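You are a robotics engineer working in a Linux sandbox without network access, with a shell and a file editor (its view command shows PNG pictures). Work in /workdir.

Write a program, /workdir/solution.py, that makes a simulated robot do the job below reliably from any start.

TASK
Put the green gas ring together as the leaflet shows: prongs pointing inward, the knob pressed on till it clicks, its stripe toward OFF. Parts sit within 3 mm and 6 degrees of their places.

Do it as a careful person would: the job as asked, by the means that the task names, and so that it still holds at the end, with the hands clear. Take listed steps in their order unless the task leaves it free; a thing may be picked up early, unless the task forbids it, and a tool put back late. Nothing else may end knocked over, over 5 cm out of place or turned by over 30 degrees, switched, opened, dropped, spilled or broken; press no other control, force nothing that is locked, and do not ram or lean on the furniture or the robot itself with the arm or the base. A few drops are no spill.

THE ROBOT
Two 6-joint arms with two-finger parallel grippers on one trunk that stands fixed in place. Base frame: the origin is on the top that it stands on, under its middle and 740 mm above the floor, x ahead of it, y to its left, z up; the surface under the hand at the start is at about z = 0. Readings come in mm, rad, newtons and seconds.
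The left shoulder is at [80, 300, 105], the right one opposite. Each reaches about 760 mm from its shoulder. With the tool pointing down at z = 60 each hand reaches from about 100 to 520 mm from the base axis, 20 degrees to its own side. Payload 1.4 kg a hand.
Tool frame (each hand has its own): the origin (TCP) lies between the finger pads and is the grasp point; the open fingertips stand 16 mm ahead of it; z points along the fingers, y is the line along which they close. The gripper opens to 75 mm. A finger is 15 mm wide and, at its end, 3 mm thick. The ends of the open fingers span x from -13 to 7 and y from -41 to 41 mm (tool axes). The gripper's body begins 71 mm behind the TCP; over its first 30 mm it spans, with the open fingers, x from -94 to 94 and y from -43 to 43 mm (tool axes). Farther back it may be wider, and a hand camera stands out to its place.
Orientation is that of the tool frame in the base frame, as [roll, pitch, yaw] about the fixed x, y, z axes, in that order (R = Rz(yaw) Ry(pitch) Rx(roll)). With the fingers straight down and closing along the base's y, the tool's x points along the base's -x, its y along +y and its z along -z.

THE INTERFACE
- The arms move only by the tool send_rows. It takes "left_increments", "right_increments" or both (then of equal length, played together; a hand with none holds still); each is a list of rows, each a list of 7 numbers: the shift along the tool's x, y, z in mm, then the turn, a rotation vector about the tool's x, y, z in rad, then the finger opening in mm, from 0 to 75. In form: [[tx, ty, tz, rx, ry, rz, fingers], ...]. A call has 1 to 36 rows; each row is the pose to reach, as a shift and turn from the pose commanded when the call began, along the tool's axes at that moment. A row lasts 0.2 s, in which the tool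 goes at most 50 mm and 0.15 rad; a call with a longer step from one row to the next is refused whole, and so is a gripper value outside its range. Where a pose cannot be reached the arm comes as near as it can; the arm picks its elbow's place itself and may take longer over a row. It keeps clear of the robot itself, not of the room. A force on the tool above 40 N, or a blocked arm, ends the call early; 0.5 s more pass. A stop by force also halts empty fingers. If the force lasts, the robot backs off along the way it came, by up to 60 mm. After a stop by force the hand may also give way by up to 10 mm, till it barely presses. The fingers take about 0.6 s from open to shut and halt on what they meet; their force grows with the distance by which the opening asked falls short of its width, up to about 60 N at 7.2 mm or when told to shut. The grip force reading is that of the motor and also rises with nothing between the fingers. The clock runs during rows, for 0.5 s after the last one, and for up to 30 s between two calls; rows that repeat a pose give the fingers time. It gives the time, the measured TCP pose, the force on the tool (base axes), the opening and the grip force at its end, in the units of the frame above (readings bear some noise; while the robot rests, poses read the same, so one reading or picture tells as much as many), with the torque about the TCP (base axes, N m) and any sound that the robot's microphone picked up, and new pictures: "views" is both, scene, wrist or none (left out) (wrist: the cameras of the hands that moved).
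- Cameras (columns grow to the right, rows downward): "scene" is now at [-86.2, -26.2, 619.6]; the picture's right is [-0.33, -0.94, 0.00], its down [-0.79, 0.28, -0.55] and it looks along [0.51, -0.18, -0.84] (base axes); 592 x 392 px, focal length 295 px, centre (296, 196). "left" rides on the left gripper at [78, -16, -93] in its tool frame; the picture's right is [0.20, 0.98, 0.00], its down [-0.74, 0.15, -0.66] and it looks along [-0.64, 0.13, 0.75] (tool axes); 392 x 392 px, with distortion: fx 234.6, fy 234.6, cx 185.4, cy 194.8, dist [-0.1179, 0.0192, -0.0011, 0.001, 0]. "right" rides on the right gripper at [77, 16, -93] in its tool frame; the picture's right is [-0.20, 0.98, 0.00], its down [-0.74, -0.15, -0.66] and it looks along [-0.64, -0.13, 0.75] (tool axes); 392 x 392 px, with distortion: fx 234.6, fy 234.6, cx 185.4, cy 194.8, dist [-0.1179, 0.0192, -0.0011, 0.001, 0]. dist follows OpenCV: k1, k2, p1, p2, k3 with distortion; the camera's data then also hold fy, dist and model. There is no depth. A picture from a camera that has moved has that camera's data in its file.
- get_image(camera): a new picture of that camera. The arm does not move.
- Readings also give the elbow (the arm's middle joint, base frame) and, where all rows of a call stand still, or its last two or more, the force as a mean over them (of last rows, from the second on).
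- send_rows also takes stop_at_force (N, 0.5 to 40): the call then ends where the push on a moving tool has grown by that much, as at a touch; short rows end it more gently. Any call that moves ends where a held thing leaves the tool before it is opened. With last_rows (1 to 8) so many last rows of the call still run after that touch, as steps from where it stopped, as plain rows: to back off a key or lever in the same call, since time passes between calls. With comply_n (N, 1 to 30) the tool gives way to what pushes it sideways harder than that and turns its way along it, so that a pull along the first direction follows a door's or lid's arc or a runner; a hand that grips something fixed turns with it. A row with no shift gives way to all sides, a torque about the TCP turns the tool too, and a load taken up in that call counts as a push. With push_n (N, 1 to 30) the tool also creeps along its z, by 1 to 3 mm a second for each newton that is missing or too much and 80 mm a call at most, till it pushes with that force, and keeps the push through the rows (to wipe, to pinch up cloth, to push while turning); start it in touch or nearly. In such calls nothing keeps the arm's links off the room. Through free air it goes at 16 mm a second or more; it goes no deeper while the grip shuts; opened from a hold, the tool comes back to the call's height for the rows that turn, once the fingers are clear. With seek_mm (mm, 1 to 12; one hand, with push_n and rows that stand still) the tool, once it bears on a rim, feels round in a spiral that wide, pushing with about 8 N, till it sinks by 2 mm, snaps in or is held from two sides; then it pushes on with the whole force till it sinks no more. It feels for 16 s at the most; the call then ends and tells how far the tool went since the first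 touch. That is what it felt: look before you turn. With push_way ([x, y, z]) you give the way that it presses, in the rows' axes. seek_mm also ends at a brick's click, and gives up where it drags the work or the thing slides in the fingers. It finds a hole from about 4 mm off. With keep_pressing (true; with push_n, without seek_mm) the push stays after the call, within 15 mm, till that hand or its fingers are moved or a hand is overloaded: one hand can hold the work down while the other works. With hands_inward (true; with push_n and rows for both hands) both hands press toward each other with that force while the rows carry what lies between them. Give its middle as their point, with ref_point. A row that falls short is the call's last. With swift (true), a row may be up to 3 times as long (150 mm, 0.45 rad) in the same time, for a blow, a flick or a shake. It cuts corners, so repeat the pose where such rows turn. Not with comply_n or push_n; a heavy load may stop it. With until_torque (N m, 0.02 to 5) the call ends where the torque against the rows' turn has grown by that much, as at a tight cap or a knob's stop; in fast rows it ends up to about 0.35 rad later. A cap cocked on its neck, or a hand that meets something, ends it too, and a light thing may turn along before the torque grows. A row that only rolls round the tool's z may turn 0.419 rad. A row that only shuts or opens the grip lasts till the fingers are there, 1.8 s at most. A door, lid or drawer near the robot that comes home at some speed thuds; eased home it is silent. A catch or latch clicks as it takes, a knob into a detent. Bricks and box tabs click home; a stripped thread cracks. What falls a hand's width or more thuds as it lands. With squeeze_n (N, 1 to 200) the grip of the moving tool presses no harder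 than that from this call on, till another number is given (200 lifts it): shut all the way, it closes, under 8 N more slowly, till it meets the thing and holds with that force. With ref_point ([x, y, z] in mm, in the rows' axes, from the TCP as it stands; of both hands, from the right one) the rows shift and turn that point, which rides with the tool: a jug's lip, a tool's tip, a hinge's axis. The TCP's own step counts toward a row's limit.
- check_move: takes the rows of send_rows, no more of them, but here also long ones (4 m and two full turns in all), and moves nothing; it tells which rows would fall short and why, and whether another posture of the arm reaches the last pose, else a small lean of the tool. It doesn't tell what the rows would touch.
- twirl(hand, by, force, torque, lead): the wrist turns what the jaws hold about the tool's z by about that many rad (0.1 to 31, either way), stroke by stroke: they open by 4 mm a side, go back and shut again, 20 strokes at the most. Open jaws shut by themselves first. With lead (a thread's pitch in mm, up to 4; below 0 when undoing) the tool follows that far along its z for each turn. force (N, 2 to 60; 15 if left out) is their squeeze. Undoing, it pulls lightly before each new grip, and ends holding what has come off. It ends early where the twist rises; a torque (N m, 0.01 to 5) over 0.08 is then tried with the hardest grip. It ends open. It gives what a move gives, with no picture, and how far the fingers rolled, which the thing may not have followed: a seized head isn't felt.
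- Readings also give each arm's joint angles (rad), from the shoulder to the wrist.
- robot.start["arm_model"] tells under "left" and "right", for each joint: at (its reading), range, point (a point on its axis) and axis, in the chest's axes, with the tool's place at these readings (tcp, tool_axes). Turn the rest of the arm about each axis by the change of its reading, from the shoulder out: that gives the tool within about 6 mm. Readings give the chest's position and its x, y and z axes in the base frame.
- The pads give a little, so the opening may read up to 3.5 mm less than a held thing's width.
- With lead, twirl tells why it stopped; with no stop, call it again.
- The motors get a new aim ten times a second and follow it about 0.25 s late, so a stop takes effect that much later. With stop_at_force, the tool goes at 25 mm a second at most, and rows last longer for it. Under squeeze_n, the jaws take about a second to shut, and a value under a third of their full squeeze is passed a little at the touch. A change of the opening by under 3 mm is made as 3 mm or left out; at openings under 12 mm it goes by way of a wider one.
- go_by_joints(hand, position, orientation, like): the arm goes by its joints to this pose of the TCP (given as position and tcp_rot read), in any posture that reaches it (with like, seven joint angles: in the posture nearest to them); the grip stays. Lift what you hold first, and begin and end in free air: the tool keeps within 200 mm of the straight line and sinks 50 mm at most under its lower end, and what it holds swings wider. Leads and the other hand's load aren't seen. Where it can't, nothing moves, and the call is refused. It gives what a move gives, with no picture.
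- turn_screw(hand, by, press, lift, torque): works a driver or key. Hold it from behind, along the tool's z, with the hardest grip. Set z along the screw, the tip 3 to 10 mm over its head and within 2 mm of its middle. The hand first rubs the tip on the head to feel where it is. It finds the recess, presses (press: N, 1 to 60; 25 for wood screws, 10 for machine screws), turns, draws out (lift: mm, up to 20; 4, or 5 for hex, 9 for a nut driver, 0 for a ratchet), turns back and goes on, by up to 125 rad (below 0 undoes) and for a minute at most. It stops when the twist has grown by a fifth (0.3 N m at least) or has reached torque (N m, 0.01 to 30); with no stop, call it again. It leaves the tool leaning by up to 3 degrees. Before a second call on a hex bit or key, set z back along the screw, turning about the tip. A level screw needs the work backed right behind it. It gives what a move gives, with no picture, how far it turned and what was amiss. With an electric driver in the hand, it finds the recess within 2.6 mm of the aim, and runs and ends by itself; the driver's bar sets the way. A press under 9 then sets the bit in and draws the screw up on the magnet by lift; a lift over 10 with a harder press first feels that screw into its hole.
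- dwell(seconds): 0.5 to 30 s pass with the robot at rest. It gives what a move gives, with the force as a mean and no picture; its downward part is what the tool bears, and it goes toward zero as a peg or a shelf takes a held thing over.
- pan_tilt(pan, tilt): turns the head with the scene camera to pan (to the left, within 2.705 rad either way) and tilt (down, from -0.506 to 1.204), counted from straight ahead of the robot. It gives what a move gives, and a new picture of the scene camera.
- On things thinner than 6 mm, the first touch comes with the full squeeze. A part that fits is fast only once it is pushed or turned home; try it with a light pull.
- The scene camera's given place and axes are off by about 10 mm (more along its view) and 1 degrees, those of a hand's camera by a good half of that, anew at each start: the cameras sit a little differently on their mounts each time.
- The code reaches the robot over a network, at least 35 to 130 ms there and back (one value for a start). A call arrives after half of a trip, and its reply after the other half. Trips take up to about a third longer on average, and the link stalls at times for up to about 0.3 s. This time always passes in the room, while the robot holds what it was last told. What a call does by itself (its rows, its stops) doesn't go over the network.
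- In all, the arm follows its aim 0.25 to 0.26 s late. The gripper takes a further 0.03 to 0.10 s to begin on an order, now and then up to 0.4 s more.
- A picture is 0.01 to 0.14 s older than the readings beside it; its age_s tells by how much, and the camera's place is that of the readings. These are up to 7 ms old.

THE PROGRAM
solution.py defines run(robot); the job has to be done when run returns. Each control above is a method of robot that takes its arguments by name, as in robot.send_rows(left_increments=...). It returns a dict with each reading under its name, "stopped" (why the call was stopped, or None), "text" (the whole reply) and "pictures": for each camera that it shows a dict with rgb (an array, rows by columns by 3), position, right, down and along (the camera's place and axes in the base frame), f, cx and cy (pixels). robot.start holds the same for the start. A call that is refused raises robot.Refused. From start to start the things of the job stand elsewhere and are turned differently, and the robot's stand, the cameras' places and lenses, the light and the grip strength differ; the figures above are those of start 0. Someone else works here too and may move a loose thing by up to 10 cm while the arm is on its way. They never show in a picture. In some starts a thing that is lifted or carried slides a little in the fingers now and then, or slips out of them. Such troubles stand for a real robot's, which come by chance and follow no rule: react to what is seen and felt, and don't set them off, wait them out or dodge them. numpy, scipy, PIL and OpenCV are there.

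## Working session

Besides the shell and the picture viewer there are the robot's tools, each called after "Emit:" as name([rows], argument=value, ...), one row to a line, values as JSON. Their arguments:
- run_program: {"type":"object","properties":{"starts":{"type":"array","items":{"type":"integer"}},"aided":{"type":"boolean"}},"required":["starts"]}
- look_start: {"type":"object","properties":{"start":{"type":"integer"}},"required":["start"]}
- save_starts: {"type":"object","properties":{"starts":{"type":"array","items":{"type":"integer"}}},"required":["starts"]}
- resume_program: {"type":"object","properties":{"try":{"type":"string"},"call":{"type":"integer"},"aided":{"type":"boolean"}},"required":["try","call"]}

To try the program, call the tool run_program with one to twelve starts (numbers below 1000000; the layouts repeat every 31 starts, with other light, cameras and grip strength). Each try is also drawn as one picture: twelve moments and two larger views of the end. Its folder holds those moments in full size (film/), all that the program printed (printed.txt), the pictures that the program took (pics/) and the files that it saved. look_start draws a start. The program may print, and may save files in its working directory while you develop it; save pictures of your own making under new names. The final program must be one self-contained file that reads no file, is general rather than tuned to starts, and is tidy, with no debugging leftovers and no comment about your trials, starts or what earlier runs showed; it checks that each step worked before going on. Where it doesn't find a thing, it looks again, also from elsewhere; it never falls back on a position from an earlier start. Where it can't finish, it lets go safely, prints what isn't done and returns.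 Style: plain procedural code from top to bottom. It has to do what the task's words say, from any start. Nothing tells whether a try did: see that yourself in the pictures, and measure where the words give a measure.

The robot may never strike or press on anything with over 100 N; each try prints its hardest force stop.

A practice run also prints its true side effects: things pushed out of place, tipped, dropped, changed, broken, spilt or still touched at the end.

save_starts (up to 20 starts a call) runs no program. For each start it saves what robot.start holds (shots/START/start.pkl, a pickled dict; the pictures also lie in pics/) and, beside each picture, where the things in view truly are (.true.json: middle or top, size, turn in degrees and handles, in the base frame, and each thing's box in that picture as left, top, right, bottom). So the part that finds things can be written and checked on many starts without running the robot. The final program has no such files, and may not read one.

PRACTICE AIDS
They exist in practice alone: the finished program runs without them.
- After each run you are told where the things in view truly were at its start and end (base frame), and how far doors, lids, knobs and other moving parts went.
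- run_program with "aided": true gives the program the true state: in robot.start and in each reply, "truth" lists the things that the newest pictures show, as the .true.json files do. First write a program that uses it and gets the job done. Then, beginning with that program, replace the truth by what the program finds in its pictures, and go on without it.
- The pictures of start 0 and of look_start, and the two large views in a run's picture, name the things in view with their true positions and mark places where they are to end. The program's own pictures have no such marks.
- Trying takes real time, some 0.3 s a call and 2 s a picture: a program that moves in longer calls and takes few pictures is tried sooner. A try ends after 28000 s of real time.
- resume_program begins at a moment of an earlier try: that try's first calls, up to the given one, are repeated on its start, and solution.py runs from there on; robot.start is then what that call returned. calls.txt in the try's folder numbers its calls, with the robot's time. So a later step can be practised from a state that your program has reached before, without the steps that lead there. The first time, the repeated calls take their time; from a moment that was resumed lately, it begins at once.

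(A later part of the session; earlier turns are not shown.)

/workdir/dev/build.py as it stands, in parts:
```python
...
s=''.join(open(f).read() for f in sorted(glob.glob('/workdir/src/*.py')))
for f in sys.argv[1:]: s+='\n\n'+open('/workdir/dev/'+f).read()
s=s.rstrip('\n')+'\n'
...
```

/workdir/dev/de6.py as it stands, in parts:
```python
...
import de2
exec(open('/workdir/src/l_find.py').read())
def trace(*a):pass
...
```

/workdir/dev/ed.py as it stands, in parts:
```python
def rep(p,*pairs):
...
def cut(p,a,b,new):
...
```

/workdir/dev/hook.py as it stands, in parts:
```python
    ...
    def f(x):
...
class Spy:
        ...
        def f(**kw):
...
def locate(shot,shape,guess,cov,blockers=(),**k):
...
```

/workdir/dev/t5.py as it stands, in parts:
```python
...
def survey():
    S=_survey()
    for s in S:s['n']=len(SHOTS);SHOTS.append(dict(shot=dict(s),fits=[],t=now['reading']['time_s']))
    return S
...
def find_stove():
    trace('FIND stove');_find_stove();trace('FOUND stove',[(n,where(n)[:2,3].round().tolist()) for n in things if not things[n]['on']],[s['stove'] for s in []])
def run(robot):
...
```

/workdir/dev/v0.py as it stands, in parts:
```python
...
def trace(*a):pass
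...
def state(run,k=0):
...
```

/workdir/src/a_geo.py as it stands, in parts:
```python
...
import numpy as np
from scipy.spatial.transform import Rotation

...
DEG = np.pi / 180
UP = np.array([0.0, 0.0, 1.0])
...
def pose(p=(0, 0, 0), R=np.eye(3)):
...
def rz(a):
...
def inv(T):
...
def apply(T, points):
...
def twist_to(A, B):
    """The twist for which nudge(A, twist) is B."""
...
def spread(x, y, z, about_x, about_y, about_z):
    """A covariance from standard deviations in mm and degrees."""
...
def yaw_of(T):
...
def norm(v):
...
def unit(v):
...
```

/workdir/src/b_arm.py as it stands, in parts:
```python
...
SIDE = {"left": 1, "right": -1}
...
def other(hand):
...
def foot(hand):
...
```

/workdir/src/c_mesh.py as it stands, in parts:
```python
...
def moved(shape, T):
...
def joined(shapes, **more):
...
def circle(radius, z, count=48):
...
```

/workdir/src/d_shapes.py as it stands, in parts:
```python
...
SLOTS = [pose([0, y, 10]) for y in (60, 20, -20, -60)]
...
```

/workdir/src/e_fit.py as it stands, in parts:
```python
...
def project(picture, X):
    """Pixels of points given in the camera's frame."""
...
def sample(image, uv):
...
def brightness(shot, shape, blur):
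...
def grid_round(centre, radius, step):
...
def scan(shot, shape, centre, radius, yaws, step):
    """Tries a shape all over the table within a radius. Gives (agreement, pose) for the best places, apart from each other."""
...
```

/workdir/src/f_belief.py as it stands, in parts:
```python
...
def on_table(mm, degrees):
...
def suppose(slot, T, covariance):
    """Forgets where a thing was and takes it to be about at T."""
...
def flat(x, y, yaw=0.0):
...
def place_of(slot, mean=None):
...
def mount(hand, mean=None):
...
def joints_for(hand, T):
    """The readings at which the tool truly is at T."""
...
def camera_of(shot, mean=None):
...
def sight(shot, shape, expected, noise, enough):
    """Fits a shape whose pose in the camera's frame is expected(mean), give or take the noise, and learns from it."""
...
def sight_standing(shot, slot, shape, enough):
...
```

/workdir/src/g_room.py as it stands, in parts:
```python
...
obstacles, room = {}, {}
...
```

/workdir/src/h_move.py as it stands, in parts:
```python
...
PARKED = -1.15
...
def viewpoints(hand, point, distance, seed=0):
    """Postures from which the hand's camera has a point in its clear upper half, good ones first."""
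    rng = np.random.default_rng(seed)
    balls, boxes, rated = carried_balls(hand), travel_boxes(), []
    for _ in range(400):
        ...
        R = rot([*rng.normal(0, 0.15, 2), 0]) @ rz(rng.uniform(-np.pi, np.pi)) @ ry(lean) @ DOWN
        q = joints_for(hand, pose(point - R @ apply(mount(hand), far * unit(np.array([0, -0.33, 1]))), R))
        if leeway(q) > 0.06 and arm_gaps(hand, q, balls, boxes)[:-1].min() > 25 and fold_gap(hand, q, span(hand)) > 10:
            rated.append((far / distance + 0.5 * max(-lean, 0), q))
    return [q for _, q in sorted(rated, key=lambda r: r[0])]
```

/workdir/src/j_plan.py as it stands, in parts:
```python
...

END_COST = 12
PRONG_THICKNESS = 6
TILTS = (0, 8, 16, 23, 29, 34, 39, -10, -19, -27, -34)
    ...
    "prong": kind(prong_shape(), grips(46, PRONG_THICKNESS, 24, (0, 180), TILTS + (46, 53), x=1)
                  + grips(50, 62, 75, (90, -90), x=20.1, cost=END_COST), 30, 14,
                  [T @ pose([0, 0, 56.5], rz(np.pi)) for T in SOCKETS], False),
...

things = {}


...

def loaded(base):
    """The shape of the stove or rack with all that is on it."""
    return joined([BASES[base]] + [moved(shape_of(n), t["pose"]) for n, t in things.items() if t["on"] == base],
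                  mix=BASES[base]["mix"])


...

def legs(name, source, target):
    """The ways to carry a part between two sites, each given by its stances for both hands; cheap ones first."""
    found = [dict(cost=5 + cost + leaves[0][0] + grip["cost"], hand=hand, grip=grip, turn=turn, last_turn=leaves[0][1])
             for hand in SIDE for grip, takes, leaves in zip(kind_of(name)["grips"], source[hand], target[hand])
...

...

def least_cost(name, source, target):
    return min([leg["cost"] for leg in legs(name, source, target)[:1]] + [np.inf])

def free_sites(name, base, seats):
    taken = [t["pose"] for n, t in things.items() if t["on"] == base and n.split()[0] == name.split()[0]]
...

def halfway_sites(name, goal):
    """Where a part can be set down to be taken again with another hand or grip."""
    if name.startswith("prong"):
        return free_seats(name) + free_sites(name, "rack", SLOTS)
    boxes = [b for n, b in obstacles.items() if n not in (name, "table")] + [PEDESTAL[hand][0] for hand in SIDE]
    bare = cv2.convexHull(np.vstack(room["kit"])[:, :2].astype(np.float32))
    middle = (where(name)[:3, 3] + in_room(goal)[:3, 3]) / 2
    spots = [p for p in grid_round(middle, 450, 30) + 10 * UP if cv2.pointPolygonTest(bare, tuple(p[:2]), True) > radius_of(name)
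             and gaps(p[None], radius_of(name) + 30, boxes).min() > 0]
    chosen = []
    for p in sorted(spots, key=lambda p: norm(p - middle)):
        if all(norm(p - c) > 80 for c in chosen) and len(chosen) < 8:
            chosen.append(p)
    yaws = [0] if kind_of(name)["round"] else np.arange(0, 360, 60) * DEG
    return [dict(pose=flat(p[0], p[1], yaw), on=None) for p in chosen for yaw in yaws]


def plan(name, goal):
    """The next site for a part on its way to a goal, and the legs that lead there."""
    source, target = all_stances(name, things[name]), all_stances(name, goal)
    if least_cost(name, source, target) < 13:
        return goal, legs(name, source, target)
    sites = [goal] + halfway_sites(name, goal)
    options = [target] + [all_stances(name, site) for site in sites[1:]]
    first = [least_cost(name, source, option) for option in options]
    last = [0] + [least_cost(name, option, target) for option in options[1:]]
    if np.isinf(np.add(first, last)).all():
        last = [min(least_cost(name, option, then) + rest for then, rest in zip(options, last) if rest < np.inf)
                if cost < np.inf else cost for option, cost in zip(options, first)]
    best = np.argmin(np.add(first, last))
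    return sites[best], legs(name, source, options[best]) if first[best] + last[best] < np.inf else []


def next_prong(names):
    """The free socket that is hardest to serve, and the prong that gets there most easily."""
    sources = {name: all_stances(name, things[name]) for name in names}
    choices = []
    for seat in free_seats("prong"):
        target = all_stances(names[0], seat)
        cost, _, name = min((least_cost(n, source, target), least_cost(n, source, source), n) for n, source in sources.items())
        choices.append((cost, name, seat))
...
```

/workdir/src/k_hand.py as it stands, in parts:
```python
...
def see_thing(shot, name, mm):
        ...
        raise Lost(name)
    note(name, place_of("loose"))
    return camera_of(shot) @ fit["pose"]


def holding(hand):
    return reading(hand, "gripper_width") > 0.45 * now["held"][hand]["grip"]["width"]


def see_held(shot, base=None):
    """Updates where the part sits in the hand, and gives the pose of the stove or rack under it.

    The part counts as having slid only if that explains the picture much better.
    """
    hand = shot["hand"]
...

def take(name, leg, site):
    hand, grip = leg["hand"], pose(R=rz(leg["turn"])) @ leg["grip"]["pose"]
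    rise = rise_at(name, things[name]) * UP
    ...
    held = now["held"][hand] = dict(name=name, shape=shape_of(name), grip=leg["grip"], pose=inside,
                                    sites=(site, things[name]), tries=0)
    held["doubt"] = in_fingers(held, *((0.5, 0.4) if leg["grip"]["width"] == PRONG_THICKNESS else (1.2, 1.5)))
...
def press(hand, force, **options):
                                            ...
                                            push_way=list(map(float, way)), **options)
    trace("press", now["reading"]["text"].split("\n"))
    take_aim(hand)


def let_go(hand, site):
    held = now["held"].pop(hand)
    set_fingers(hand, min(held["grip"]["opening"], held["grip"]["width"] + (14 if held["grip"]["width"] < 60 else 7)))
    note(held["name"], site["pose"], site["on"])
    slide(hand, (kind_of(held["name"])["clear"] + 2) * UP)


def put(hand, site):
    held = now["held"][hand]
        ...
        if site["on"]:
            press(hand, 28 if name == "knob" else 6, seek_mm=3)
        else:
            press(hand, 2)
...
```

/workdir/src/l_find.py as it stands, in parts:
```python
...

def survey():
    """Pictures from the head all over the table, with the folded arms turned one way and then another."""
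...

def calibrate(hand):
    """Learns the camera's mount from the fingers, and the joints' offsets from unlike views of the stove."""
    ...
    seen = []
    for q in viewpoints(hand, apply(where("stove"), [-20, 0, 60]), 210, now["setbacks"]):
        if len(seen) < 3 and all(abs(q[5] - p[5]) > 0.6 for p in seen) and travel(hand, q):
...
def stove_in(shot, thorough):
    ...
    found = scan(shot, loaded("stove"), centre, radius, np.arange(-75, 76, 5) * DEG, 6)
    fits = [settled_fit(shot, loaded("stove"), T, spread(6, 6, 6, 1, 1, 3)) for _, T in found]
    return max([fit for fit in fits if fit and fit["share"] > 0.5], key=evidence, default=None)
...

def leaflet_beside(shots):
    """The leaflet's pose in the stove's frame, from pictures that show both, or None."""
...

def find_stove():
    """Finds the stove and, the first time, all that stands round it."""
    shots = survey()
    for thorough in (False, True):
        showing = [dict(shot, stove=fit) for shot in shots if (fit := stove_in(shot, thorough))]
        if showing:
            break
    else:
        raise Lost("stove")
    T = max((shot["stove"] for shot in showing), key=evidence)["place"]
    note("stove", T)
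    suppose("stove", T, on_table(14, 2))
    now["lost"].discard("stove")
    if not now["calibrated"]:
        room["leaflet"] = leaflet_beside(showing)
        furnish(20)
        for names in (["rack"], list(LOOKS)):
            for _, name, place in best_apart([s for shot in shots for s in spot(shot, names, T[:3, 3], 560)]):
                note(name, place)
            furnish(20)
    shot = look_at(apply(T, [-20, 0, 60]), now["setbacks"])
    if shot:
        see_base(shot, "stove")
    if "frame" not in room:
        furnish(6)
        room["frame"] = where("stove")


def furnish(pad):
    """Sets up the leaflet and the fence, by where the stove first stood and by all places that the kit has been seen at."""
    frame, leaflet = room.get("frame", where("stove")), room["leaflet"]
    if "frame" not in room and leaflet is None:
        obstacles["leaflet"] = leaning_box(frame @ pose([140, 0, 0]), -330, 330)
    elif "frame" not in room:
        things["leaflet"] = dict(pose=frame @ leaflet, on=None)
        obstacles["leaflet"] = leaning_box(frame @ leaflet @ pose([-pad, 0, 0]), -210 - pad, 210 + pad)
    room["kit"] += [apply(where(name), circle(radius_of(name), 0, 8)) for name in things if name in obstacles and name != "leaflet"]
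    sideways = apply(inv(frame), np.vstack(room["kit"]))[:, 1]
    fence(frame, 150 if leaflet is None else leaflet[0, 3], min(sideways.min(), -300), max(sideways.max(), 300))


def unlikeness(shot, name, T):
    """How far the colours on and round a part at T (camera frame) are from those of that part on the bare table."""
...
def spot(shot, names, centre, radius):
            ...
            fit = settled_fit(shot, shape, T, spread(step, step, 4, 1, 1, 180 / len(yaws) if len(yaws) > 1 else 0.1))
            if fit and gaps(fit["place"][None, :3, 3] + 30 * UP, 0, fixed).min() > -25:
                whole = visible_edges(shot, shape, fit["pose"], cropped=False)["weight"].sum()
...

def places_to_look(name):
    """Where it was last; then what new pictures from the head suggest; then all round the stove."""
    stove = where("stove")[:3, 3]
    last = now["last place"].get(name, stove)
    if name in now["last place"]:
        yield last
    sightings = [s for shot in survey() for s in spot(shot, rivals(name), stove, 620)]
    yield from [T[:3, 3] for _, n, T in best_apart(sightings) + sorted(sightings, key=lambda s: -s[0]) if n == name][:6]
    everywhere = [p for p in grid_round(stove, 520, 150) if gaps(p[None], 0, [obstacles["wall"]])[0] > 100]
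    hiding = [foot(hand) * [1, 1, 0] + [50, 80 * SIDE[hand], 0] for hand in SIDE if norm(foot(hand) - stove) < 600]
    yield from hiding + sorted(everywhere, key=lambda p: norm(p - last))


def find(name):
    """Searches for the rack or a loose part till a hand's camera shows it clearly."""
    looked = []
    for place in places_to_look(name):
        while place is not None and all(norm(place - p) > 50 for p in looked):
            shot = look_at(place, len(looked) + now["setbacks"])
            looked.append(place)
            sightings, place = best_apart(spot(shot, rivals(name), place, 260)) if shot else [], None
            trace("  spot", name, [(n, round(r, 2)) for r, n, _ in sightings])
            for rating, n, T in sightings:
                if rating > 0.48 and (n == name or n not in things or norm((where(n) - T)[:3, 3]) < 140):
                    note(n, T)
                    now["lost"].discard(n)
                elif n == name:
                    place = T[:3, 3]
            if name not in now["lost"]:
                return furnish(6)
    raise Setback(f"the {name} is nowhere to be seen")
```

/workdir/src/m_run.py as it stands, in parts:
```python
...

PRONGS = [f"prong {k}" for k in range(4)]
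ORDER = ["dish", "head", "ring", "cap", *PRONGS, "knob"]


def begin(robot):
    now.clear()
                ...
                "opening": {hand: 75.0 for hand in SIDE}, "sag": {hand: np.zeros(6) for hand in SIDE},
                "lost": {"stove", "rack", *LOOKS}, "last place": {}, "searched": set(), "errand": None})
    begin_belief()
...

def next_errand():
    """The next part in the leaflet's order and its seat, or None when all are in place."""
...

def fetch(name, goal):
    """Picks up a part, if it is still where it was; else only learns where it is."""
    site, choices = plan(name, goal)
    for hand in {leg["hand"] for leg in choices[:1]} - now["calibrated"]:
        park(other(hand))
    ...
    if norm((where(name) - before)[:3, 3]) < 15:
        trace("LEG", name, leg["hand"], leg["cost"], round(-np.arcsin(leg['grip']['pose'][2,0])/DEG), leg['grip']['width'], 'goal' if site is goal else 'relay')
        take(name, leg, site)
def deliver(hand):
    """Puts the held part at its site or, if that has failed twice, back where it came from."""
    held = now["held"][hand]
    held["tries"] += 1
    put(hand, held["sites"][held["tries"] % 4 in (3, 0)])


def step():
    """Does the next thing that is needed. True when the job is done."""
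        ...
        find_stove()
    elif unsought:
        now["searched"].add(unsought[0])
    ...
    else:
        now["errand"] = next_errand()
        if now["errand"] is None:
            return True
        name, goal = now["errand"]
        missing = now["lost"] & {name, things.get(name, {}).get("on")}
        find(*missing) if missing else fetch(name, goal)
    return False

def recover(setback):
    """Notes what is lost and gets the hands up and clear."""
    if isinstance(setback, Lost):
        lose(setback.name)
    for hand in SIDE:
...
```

View /workdir/v/a.png

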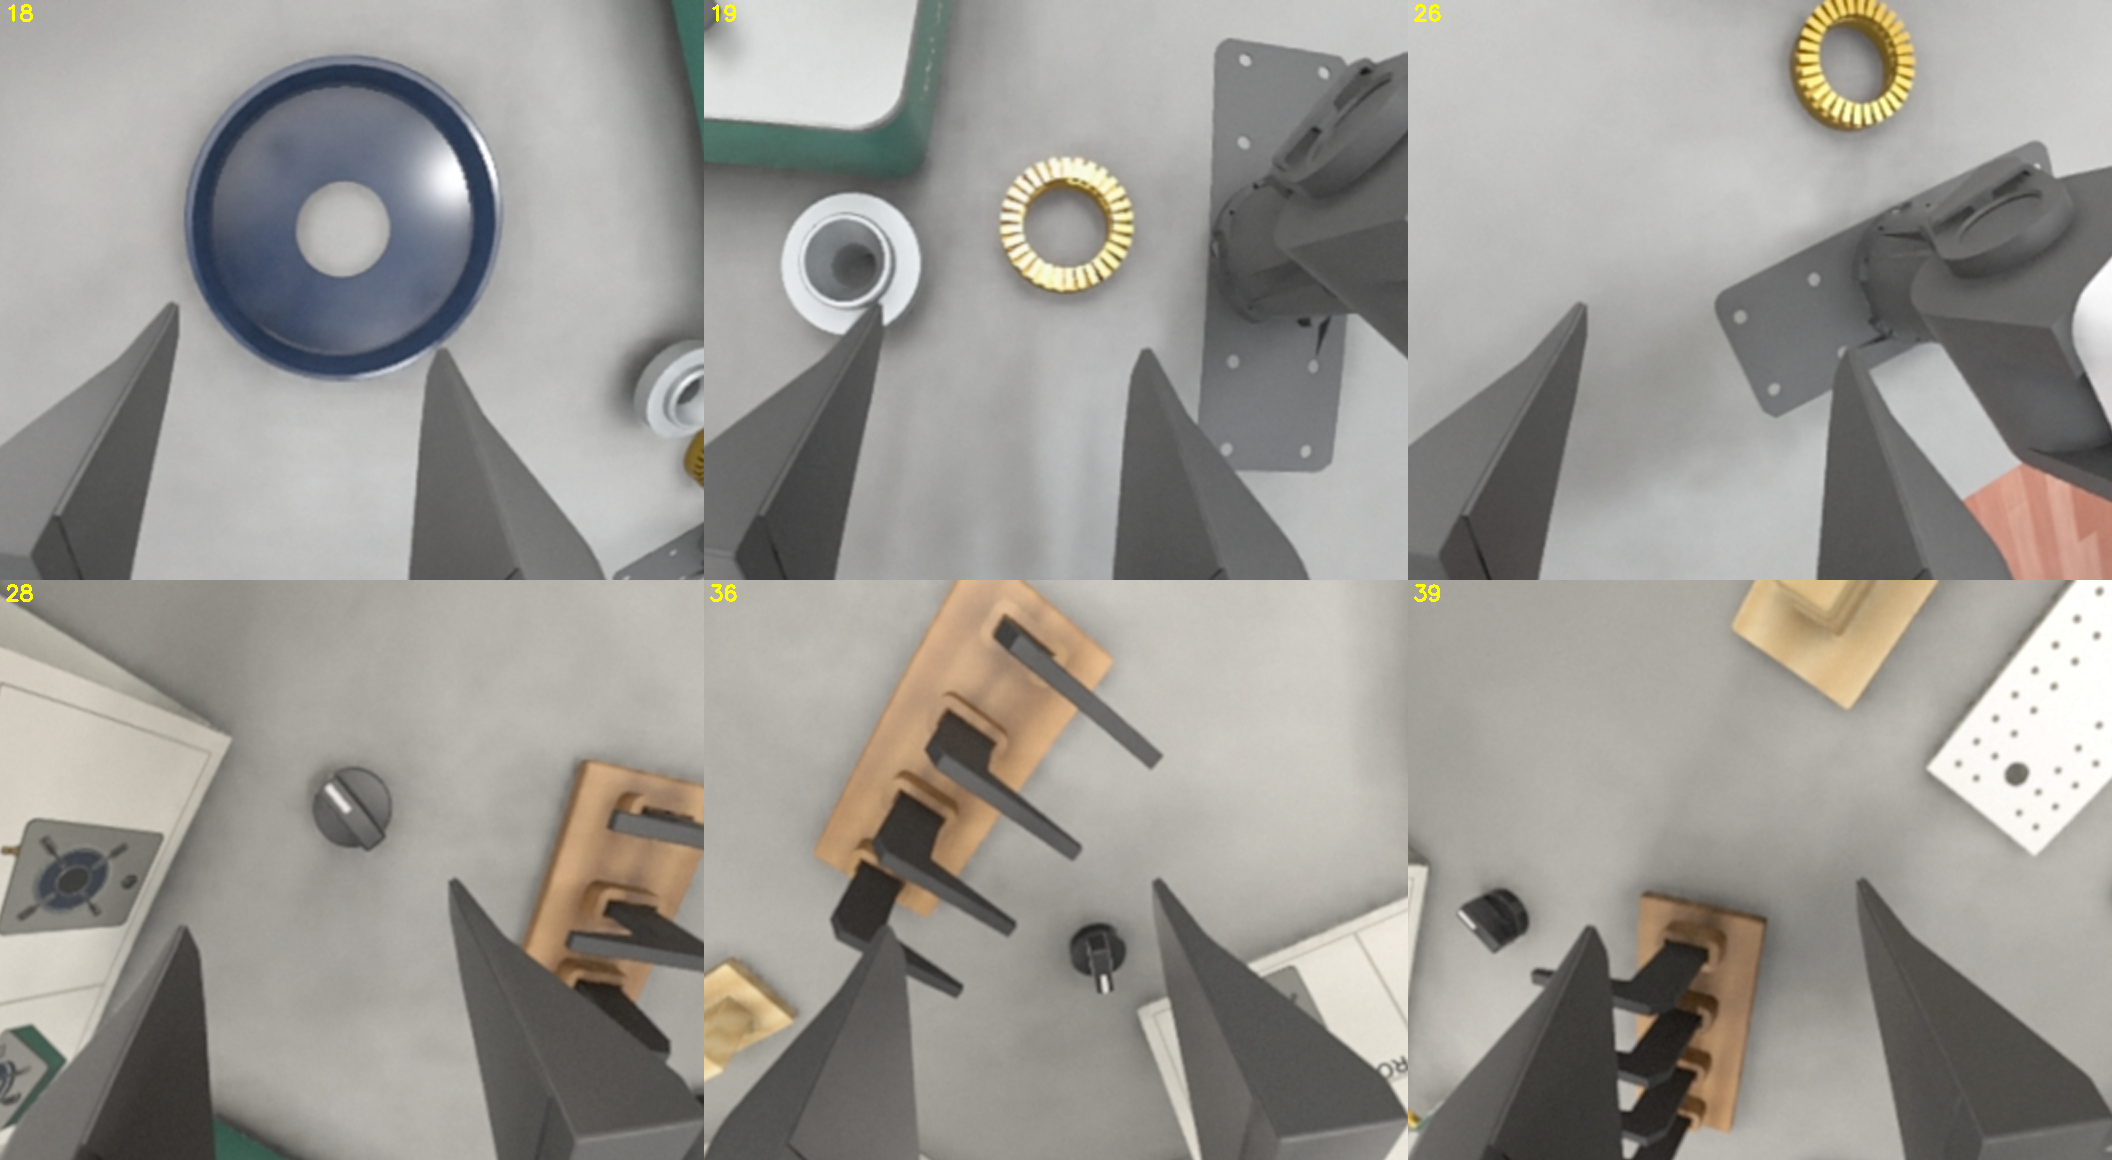

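```bash
cd /workdir/dev; export OMP_NUM_THREADS=1 OPENBLAS_NUM_THREADS=1; cat > /tmp/e.py <<'E'
import sys;sys.path.insert(0,'/workdir/dev')
from ed import *
rep('src/a_geo.py',('from scipy.spatial','from scipy.sparse.csgraph import dijkstra\nfrom scipy.spatial'))
rep('src/h_move.py',
('''        q = joints_for(hand, pose(point - R @ apply(mount(hand), far * unit(np.array([0, -0.33, 1]))), R))
''','''        q = joints_for(hand, pose(point - R @ apply(mount(hand), far * ray), R))
        glare = max(0.5 - np.arccos(-UP @ R @ mount(hand)[:3, :3] @ ray), 0)
'''),
('''    rng = np.random.default_rng(seed)
    balls, boxes, rated''','''    rng, ray = np.random.default_rng(seed), unit(np.array([0, -0.33, 1]))
    balls, boxes, rated'''),
('far / distance + 0.5 * max(-lean, 0), q','far / distance + 0.5 * max(-lean, 0) + glare, q'))
rep('src/j_plan.py',('END_COST = 12\n',''),('cost=END_COST','cost=12'),
('''    found = [dict(cost=5 + cost + leaves[0][0] + grip["cost"], hand''','''    found = [dict(cost=cost + leaves[0][0] + grip_cost(hand, grip), hand'''),
('''def legs(name''','''def grip_cost(hand, grip):
    return 5 + grip["cost"] + 2 * sum(h == hand and g is grip for h, g in now["failed grips"])


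def legs(name'''))
cut('src/j_plan.py','def least_cost(','def free_sites','''def leg_costs(name, options):
    """What the cheapest leg costs between each two sites, which are given by their stances."""
    best = np.array([[found[0][0] if found else np.inf for hand in SIDE for found in option[hand]] for option in options])
    return (best[:, None] + best + [grip_cost(hand, grip) for hand in SIDE for grip in kind_of(name)["grips"]]).min(2)


''')
cut('src/j_plan.py','def free_sites','\0' and None,'''def halfway_sites(name, goal):
    """Bare places among the kit where a part can be set down, to be taken again with another hand or grip."""
    boxes = [b for n, b in obstacles.items() if n not in (name, "table")] + [PEDESTAL[hand][0] for hand in SIDE]
    bare = cv2.convexHull(np.vstack(room["kit"])[:, :2].astype(np.float32))
    middle = (where(name)[:3, 3] + in_room(goal)[:3, 3]) / 2
    chosen = []
    for p in sorted(grid_round(middle, 450, 30) + 10 * UP, key=lambda p: norm(p - middle)):
        if (len(chosen) < 8 and all(norm(p - c) > 80 for c in chosen) and gaps(p[None], radius_of(name) + 30, boxes).min() > 0
                and cv2.pointPolygonTest(bare, tuple(p[:2]), True) > radius_of(name)):
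            chosen.append(p)
    yaws = [0] if kind_of(name)["round"] else np.arange(0, 360, 60) * DEG
    return [dict(pose=flat(p[0], p[1], yaw), on=None) for p in chosen for yaw in yaws]


def plan_part(name):
    """The part, the next site on its way to its seat, and the legs that lead there."""
    sites = [things[name], dict(pose=kind_of(name)["seats"][0], on="stove")]
    options = [all_stances(name, site) for site in sites]
    if leg_costs(name, options)[0, 1] > 13:
        sites += halfway_sites(name, sites[1])
        options += [all_stances(name, site) for site in sites[2:]]
    costs, toward = dijkstra(leg_costs(name, options), indices=1, return_predecessors=True)
    if np.isinf(costs[0]):
        raise Setback(f"the {name} is out of reach")
    return name, sites[toward[0]], legs(name, options[0], options[toward[0]])


def plan_prong():
    """The same for the prongs, which may stop at any free slot or socket; the socket that is hardest to serve comes first."""
    standing = [name for name in PRONGS if name in obstacles]
    seats = [dict(pose=T, on="stove") for T in KINDS["prong"]["seats"]]
    slots = [dict(pose=T, on="rack") for T in SLOTS if "rack" in things]
    free = [site for site in seats + slots if all(norm((in_room(site) - where(n))[:3, 3]) > 20 for n in standing)]
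    options = [all_stances(name, things[name]) for name in standing] + [all_stances("prong", site) for site in free]
    waiting = [i for i, name in enumerate(standing) if not seated(name)]
    steps = leg_costs("prong", options)
    steps[:, [i for i, name in enumerate(standing) if seated(name)]] -= 3
    costs, before, _ = dijkstra(steps, indices=waiting, return_predecessors=True, min_only=True)
    ends = [i for i, site in enumerate(free, len(standing)) if site["on"] == "stove" and costs[i] < np.inf]
    if not ends:
        raise Setback("the prongs are out of reach")
    end = max(ends, key=lambda i: costs[i])
    while before[end] >= len(standing):
        end = before[end]
    return standing[before[end]], free[end - len(standing)], legs("prong", options[before[end]], options[end])


''')
rep('src/j_plan.py',('things = {}\n','''PRONGS = [f"prong {k}" for k in range(4)]
ORDER = ["dish", "head", "ring", "cap", *PRONGS, "knob"]

things = {}
'''))
rep('src/k_hand.py',
('''    note(name, place_of("loose"))
    return camera_of(shot) @ fit["pose"]
''','''    note(name, place_of("loose"))
    if name == "knob" and stripe_shine(shot, fit["pose"]) < 0:
        raise Lost(name)
    return camera_of(shot) @ fit["pose"]


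def stripe_shine(shot, T):
    """How much brighter the knob at T (camera frame) is where its stripe should be than at the fin's other end."""
    points = np.array([[[(s * x, y, 26.9) for y in np.linspace(-2.5, 2.5, 7)] for x in range(5, 13)] for s in (1, -1)])
    grey = sample(brightness(shot, shape_of("knob"), 0.6), project(shot, apply(T, points)).reshape(16, 7, 2))
    stripe, plain = np.median(grey.max(1).reshape(2, 8), axis=1)
    return stripe - plain
'''),
('''def put(hand, site):''','''def see_placed(shot, name):
    """The fit of a part that was put on the stove or rack, with how far it is from its site; None if it is out of sight."""
    site = things[name]
    base = inv(camera_of(shot)) @ see_base(shot, site["on"])
    blockers = [apply(base, loaded(site["on"], name)["triangles"])]
    fit = locate(shot, shape_of(name), base @ site["pose"], spread(2, 2, 2, 3, 3, 0.1 if kind_of(name)["round"] else 4), blockers)
    if fit is None or fit["amount"] < 25:
        return None
    fit["miss"] = twist_to(base @ site["pose"], fit["pose"])
    trace("placed", name, fit["share"], int(fit["amount"]), fit["miss"], stripe_shine(shot, fit["pose"]) if name == "knob" else "")
    return fit


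def put(hand, site):'''),
('''    slide(hand, (kind_of(held["name"])["clear"] + 2) * UP)
''','''    slide(hand, (kind_of(held["name"])["clear"] + 2) * UP)
    if site["on"]:
        see_placed(snap(hand), held["name"])
'''),
('''    trace("press", now["reading"]["text"].split("\\n"))
    take_aim(hand)
''','''    trace("press", now["reading"]["text"].split("\\n"))
    clicked = "heard" in now["reading"] and "snap" in str(now["reading"]["heard"])
    take_aim(hand)
    return clicked
'''),
('''            press(hand, 28 if name == "knob" else 6, seek_mm=3)
''','''            held["clicked"] |= press(hand, 28 if name == "knob" else 6, seek_mm=3)
            trace("clicked", held["clicked"])
'''),('tries=0)','tries=0, clicked=False)'))
rep('src/j_plan.py',('''def loaded(base):
    """The shape of the stove or rack with all that is on it."""
    return joined([BASES[base]] + [moved(shape_of(n), t["pose"]) for n, t in things.items() if t["on"] == base],''',
'''def loaded(base, but=None):
    """The shape of the stove or rack with all that is on it."""
    return joined([BASES[base]] + [moved(shape_of(n), t["pose"]) for n, t in things.items() if t["on"] == base and n != but],'''))
# finding
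cut('src/l_find.py','def survey():','def calibrate','''def close_shot(hand):
    shot = without_load(snap(hand))
    return dict(shot, camera=camera_of(shot), free=shot["free"] & beside_robot(shot, camera_of(shot)))


def survey():
    """Pictures of the whole table from the head and the hands, with the folded arms turned one way and then another."""
    shots = []
    for turn in (0.0, PARKED):
        for hand in SIDE:
            park(hand, turn)
        for pan in (-0.75, 0.0, 0.75):
            now["reading"] = now["robot"].pan_tilt(pan=pan, tilt=0.95)
            shot = dict(now["reading"]["pictures"]["scene"])
            shot["camera"] = pose(shot["position"], np.array([shot["right"], shot["down"], shot["along"]]).T)
            shots.append(dict(shot, free=beside_robot(shot, shot["camera"])))
    return shots + [close_shot(hand) for hand in SIDE]


def look_at(point, distance=240):
    """A picture of a point from the nearest hand that can see it, each time from somewhere else; or None."""
    now["looks"] += 1
    for hand in sorted(SIDE, key=lambda h: norm(point - foot(h)) + 200 * (h in now["held"])):
        if viewpoints(hand, point, distance):
            park(other(hand))
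            calibrate(hand)
            if any(travel(hand, q) for q in viewpoints(hand, point, distance, now["looks"])[:8]):
                return close_shot(hand)
    return None


''')
cut('src/l_find.py','def leaflet_beside','def unlikeness','''def find_stove():
    """Finds the stove and, the first time, what stands round it."""
    shots = survey()
    fits = [fit for shot in shots if (fit := stove_in(shot, False))] or [fit for shot in shots if (fit := stove_in(shot, True))]
    if not fits:
        raise Lost("stove")
    T = max(fits, key=evidence)["place"]
    trace("  stove", [int(100 * f["share"]) for f in fits])
    note("stove", T)
    suppose("stove", T, on_table(14, 2))
    if "frame" not in room:
        room["frame"] = T
        find_leaflet(shots)
        for names in (["rack"], list(LOOKS)):
            for _, name, place in best_apart([s for shot in shots for s in spot(shot, names, T[:3, 3], 560)]):
                note(name, place)
        widen_fence()
    now["lost"].discard("stove")
    if shot := look_at(apply(T, [-20, 0, 60])):
        see_base(shot, "stove")


def find_leaflet(shots):
    """Makes the leaflet behind the stove an obstacle; if it cannot be made out, all the room where it might stand."""
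    stove, found = where("stove"), []
    for shot in shots:
        for score, T in scan(shot, BASES["leaflet"], apply(stove, [190, 0, 0]), 190, yaw_of(stove) + np.arange(-18, 19, 3) * DEG, 7)[:2]:
            fit = settled_fit(shot, BASES["leaflet"], T, spread(5, 5, 6, 1, 1, 2))
            if fit and score > 0.41 and fit["share"] > 0.62:
                found.append((score * fit["share"], fit["place"]))
    if found:
        note_leaflet(max(found, key=lambda f: f[0])[1], 25)
    else:
        obstacles["leaflet"], room["back"] = leaning_box(stove @ pose([135, 0, 0]), -330, 330), 150
    widen_fence()


def note_leaflet(T, pad):
    things["leaflet"] = dict(pose=T, on=None)
    obstacles["leaflet"] = leaning_box(T @ pose([-pad, 0, 0]), -210 - pad, 210 + pad)
    room["back"] = (inv(room["frame"]) @ T)[0, 3]


def measure_leaflet():
    now["lost"].discard("leaflet")
    if "leaflet" in things and (shot := look_at(apply(where("leaflet"), [20, 0, 40]), 340)):
        suppose("loose", where("leaflet"), on_table(14, 1.5))
        fit = sight_standing(shot, "loose", BASES["leaflet"], 0.5)
        trace("  leaflet", fit and fit["share"], where("leaflet")[:2, 3], place_of("loose")[:2, 3])
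        if fit:
            note_leaflet(place_of("loose"), 8)


def widen_fence():
    """Sets the fence round all places that the kit has been seen at."""
    room["kit"] += [apply(where(name), circle(radius_of(name), 0, 8)) for name in things if name in obstacles and name != "leaflet"]
    sideways = apply(inv(room["frame"]), np.vstack(room["kit"]))[:, 1]
    fence(room["frame"], room["back"], min(sideways.min(), -300), max(sideways.max(), 300))


''')
rep('src/l_find.py',
('''            if fit and gaps(fit["place"]''','''            if fit and name == "knob" and stripe_shine(shot, fit["pose"]) < 0:
                fit = settled_fit(shot, shape, fit["place"] @ pose(R=rz(np.pi)), spread(2, 2, 4, 1, 1, 8))
            if fit and gaps(fit["place"]'''),
('spread(6, 6, 6, 1, 1, 3)) for _, T in found]','spread(8, 8, 8, 1.5, 1.5, 3)) for _, T in found]'))
cut('src/l_find.py','def places_to_look',None,'''def places_to_look(name):
    """Where it was last; what new pictures suggest; what the arms hide from the head; and then all round the stove."""
    stove, last = where("stove")[:3, 3], now["last place"].get(name)
    if last is not None:
        yield from (last, last)
    shots = survey()
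    sightings = [s for shot in shots for s in spot(shot, rivals(name), stove, 620)]
    yield from [T[:3, 3] for rating, n, T in best_apart(sightings) if n == name and rating > 0.4]
    eye = shots[0]["camera"][:3, 3]
    hidden_places = [eye + (foot(hand) * [1, 1, 0] + z * UP - eye) * eye[2] / (eye[2] - z) for hand in SIDE for z in (150, 350)]
    places = [p for p in hidden_places if norm(p - stove) < 560] + [T[:3, 3] for _, n, T in sightings if n == name][:4]
    places += sorted(grid_round(stove, 520, 170), key=lambda p: norm(p - (stove if last is None else last)))
    for i, place in enumerate(places):
        if gaps(place[None], 0, [obstacles["wall"]])[0] > 80 and all(norm(place - p) > 60 for p in places[:i]):
            yield place


def find(name):
    """Searches for the rack or a loose part till a hand's camera shows it clearly."""
    for place in places_to_look(name):
        for _ in range(3):
            shot = look_at(place)
            sightings = best_apart(spot(shot, rivals(name), place, 260)) if shot else []
            trace("  spot", name, " ".join(f"{n} {r:.2f}" for r, n, _ in sightings))
            for rating, n, T in sightings:
                if rating > 0.46 and (n == name or n not in things or norm((where(n) - T)[:3, 3]) < 140):
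                    note(n, T)
                    now["lost"].discard(n)
            if name not in now["lost"]:
                return widen_fence()
            place = next((T[:3, 3] for _, n, T in sightings if n == name), None)
            if place is None:
                break
    raise Setback(f"the {name} is nowhere to be seen")


''')
rep('src/m_run.py',('''PRONGS = [f"prong {k}" for k in range(4)]
ORDER = ["dish", "head", "ring", "cap", *PRONGS, "knob"]


''',''),('"searched": set(), "errand": None})','"searched": set(), "looks": 0,\n                "failed grips": [], "leg": None})'),
('"lost": {"stove", "rack"','"lost": {"stove", "leaflet", "rack"'),
('''def fetch(name, goal):''','''def fetch(name, site, choices):'''),('''    site, choices = plan(name, goal)
''',''),("'goal' if site is goal else 'relay'","site['on'], site['pose'][:2,3].round()"),
('''        take(name, leg, site)
''','''        now["leg"] = leg
        take(name, leg, site)
'''),
('''failed twice, back''','''failed three times, back'''),('''    put(hand, held["sites"][held["tries"] % 4 in (3, 0)])
''','''    put(hand, held["sites"][held["tries"] % 5 in (4, 0)])
    now["leg"] = None
'''),
('''    elif unsought:''','''    elif "leaflet" in now["lost"]:
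        measure_leaflet()
    elif unsought:'''),
('''        now["errand"] = next_errand()
        if now["errand"] is None:
            return True
        name, goal = now["errand"]
        missing = now["lost"] & {name, things.get(name, {}).get("on")}
        find(*missing) if missing else fetch(name, goal)
''','''        name = next((name for name in ORDER if not seated(name)), None)
        if name is None:
            return final_check()
        missing = [n for n in (["rack", *PRONGS] if name in PRONGS else [name]) if n in now["lost"]]
        if missing:
            find(missing[0])
        else:
            fetch(*(plan_prong() if name in PRONGS else plan_part(name)))
'''),
('''    if isinstance(setback, Lost):
''','''    if now["leg"]:
        now["failed grips"].append((now["leg"]["hand"], now["leg"]["grip"]))
    if isinstance(setback, Lost):
'''),('< 12:','< 25:'),
('''def step():''','''def final_check():
    for _ in range(2):
        if shot := look_at(apply(where("stove"), [-30, 0, 80]), 220):
            for name in ORDER:
                see_placed(shot, name)
    return True


def step():'''))
cut('src/m_run.py','def next_errand','def fetch','')
rep('src/l_find.py',('210, now["setbacks"])','210, now["looks"])'))
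rep('dev/t5.py',("    for s in S:s['n']","    for s in S[:6]:s['n']"),("[(n,where(n)[:2,3].round().tolist()) for n in things if not things[n]['on']],[s['stove'] for s in []]","' '.join('%s %.0f,%.0f'%(n[:2],*where(n)[:2,3]) for n in things if not things[n]['on'])"))
E
python3 /tmp/e.py; python3 build.py hook.py t5.py
cat > sum.py <<'E'
import sys,re,glob
for d in sorted(glob.glob(f'/workdir/runs/{sys.argv[1]}*')):
    out='';last=''
    for l in open(d+'/trace.txt'):
        w=l.split()
        if len(w)<3:continue
        vec=lambda:[float(x) for x in re.findall(r'\[(.*?)\]',l)[-1].split()]
        if w[2]=='LEG':
            k=3+(w[3]=='prong');out+=' |%s%s%s%s%s'%(w[3][:2],w[k+1][0].upper(),w[k+3],'e' if w[k+4] in('62','34.40') else '',{'stove':'','rack':'~r','None':'~t'}[w[k+5]])
        elif w[2]=='after':
            v=vec();out+=' %.0f'%v[2]+(w[1] if v[2]>3.5 or abs(v[0])+abs(v[1])>3 else '')
        elif w[2]=='SLID':
            v=vec()
            if max(map(abs,v))>4:out+=' S%s(%.0fmm,%.0fd)'%(w[1],sum(x*x for x in v[:3])**.5,sum(x*x for x in v[3:])**.5)
        elif w[2]=='SOUND':out+=' '+re.search(r'heard: (\w+)',l)[1]+w[1]
        elif w[2]=='FIND' and '|' in out:out+=' F'+w[3][:2]+w[1]
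        elif w[2] in('SETBACK','STOP') and 'it sank' not in l and 'went since' not in l:
            t=' '.join(w[3:])[:70];out+=' <%s %s>'%(w[1],t) if t!=last else '*';last=t
    print(d.split('/')[-1],w[0]+'s',out)
E
cat > q5.py <<'E'
from v0 import *
import sys
for r,k in (('021_start3',1),('021_start17',0),('021_start26',0)):
    state(r,k);now['failed grips']=[]
    for it in range(8):
        if all(seated(n) for n in PRONGS):break
        n,site,lg=plan_prong();print('  ',n,site['on'],site['pose'][:2,3],lg[0]['hand'],round(lg[0]['cost']));note(n,site['pose'],site['on'])
    for it in range(3):
        if seated('knob'):break
        t0=time.time();n,site,lg=plan_part('knob');print('  ',n,site['on'],site['pose'][:2,3],lg[0]['hand'],round(lg[0]['cost']),time.time()-t0);note(n,site['pose'],site['on'])
E
python3 q5.py
```

```text
1816 lines
no way to take the prong 2
   prong 0 stove [62.44 62.44] left 7
   prong 2 stove [-62.44 -62.44] right 7
   prong 2 stove [-62.44  62.44] left 7
   prong 3 stove [-62.44 -62.44] right 7
   knob stove [-112.4    0. ] left 9 0.29154181480407715
no way to take the prong 3
   prong 2 stove [62.44 62.44] right 7
   prong 3 stove [ 62.44 -62.44] right 21
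   knob stove [-112.4    0. ] right 6 0.28761911392211914
no way to take the prong 3
   prong 0 stove [62.44 62.44] right 7
   prong 3 stove [-62.44 -62.44] right 7Traceback (most recent call last):
  File "/workdir/dev/q5.py", line 10, in <module>
    t0=time.time();n,site,lg=plan_part('knob');print('  ',n,site['on'],site['pose'][:2,3],lg[0]['hand'],round(lg[0]['cost']),time.time()-t0);note(n,site['pose'],site['on'])
                             ~~~~~~~~~^^^^^^^^
  File "/workdir/src/j_plan.py", line 165, in plan_part
    raise Setback(f"the {name} is out of reach")
v0.Setback: the knob is out of reach
```

```bash
cd /workdir; ls; wc -l src/*.py; cat dev/build.py; cat dev/hook.py; cat dev/t5.py; cat dev/sum.py
```

```text
dev
pics
runs
shots
solution.py
src
start0
tab.py
v
   89 src/a_geo.py
   56 src/b_arm.py
   68 src/c_mesh.py
   83 src/d_shapes.py
  237 src/e_fit.py
   99 src/f_belief.py
   91 src/g_room.py
  221 src/h_move.py
  188 src/j_plan.py
  238 src/k_hand.py
  263 src/l_find.py
  114 src/m_run.py
 1747 total
import sys,glob
s=''.join(open(f).read() for f in sorted(glob.glob('/workdir/src/*.py')))
for f in sys.argv[1:]: s+='\n\n'+open('/workdir/dev/'+f).read()
s=s.rstrip('\n')+'\n'
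compile(s,'solution.py','exec');open('/workdir/solution.py','w').write(s);print(len(s.splitlines()),'lines')
import pickle,time,copy
np.set_printoptions(precision=2, suppress=True, linewidth=200)
SHAPES={};LOG=[];SHOTS=[];TXT=open('trace.txt','w')
def trace(*a):
    def f(x):
        if isinstance(x,np.ndarray) and x.shape==(6,):return str(x/[1,1,1,DEG,DEG,DEG])
        if isinstance(x,list) and x and isinstance(x[0],str):return ' | '.join(l for l in x if not l.startswith(('left_','right_','chest','head pan','time_s','truth')) and 'picture' not in l)[:400]
        if isinstance(x,(float,np.floating)):return '%.2f'%x
        return str(x)
    if a[0]=='SETBACK':LOG.append(copy.deepcopy(dict(why=str(a[1]),things=things,obstacles=obstacles,belief=belief,room=room,now={k:v for k,v in now.items() if k!='robot'})))
    print('%.0f #%d'%(now['reading']['time_s'],len(SHOTS)-1),*map(f,a),file=TXT,flush=True)
_snap=snap
def snap(hand):
    s=_snap(hand);s['n']=len(SHOTS);h=now['held'].get(hand)
    SHOTS.append(dict(shot={k:v for k,v in s.items()},fits=[],truth=TRUTH[0],tool=tool(hand),held=h and dict(name=h['name'],pose=h['pose']),t=now['reading']['time_s']))
    if h and TRUTH[0]:
        c=apply(tool(hand)@h['pose'],sum(bounds(h['shape']))/2)
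        ts=[t for t in TRUTH[0] if h['name'].split()[0] in t['name'].replace('gas ring','')]
        if ts:
            t=min(ts,key=lambda t:norm(c-t['centre']));trace('   true',apply(inv(tool(hand)),t['centre']).round(1),(t['centre']-c).round(1),t.get('tilt'),reading(hand,'gripper_width'))
    return s
TRUTH=[None]
class Spy:
    def __init__(s,r):s.r=r;s.Refused=r.Refused;s.start=r.start;TRUTH[0]=r.start.get('truth')
    def __getattr__(s,k):
        def f(**kw):
            x=getattr(s.r,k)(**kw)
            if x.get('truth'):TRUTH[0]=x['truth']
            if 'reading' in now and any(w in x['text'] for w in ('sound','heard','click','thud')):trace('SOUND',k,x['text'].split('\n'),[q for q in x if not q.startswith(('left','right'))])
            return x
        return f
_locate=locate
def locate(shot,shape,guess,cov,blockers=(),**k):
    f=_locate(shot,shape,guess,cov,blockers,**k)
    if 'camera' in shot and 'tries' in k:return f
    if 'n' in shot:SHOTS[shot['n']]['fits'].append(dict(shape=SHAPES.setdefault((len(shape['edges']),float(shape['edges'][:,:3].sum())),shape),free=np.packbits(shot['free']),guess=guess,cov=cov,blockers=[b.astype(np.float32) for b in blockers],fit=f,C=camera_of(shot) if 'hand' in shot else None))
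    trace('   fit',len(shape['edges']),*(('None',) if f is None else (f['share'],f['merit'],int(f['amount']),twist_to(guess,f['pose']))))
    return f
def dump(): pickle.dump(dict(log=LOG,shots=SHOTS),open('log.pkl','wb'))
_take_aim=take_aim
def take_aim(hand):
    r=now['reading']
    if r.get('stopped') or 'out of reach' in r['text']:trace('STOP',r.get('stopped'),r['text'].split('\n'))
    _take_aim(hand)
_in_reach=in_reach
def in_reach(hand,aims):
    ok=_in_reach(hand,aims)
    if not ok:trace('  no reach',hand,inverse(hand,aims[-1]).round(2).tolist(),len(aims),now['why'][:200])
    return ok
_run=run
_survey=survey
def survey():
    S=_survey()
    for s in S[:6]:s['n']=len(SHOTS);SHOTS.append(dict(shot=dict(s),fits=[],t=now['reading']['time_s']))
    return S
_find=find
def find(name):
    trace('FIND',name);_find(name);trace('FOUND',name,where(name)[:2,3].round(),round(yaw_of(where(name))/DEG))
_find_stove=find_stove
def find_stove():
    trace('FIND stove');_find_stove();trace('FOUND stove',' '.join('%s %.0f,%.0f'%(n[:2],*where(n)[:2,3]) for n in things if not things[n]['on']))
def run(robot):
    try:_run(Spy(robot))
    finally:
        LOG.append(copy.deepcopy(dict(why='end',things=things,obstacles=obstacles,belief=belief,room=room,now={k:v for k,v in now.items() if k!='robot'})));dump()
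import sys,re,glob
for d in sorted(glob.glob(f'/workdir/runs/{sys.argv[1]}*')):
    out='';last=''
    for l in open(d+'/trace.txt'):
        w=l.split()
        if len(w)<3:continue
        vec=lambda:[float(x) for x in re.findall(r'\[(.*?)\]',l)[-1].split()]
        if w[2]=='LEG':
            k=3+(w[3]=='prong');out+=' |%s%s%s%s%s'%(w[3][:2],w[k+1][0].upper(),w[k+3],'e' if w[k+4] in('62','34.40') else '',{'stove':'','rack':'~r','None':'~t'}[w[k+5]])
        elif w[2]=='after':
            v=vec();out+=' %.0f'%v[2]+(w[1] if v[2]>3.5 or abs(v[0])+abs(v[1])>3 else '')
        elif w[2]=='SLID':
            v=vec()
            if max(map(abs,v))>4:out+=' S%s(%.0fmm,%.0fd)'%(w[1],sum(x*x for x in v[:3])**.5,sum(x*x for x in v[3:])**.5)
        elif w[2]=='SOUND':out+=' '+re.search(r'heard: (\w+)',l)[1]+w[1]
        elif w[2]=='FIND' and '|' in out:out+=' F'+w[3][:2]+w[1]
        elif w[2] in('SETBACK','STOP') and 'it sank' not in l and 'went since' not in l:
            t=' '.join(w[3:])[:70];out+=' <%s %s>'%(w[1],t) if t!=last else '*';last=t
    print(d.split('/')[-1],w[0]+'s',out)
```

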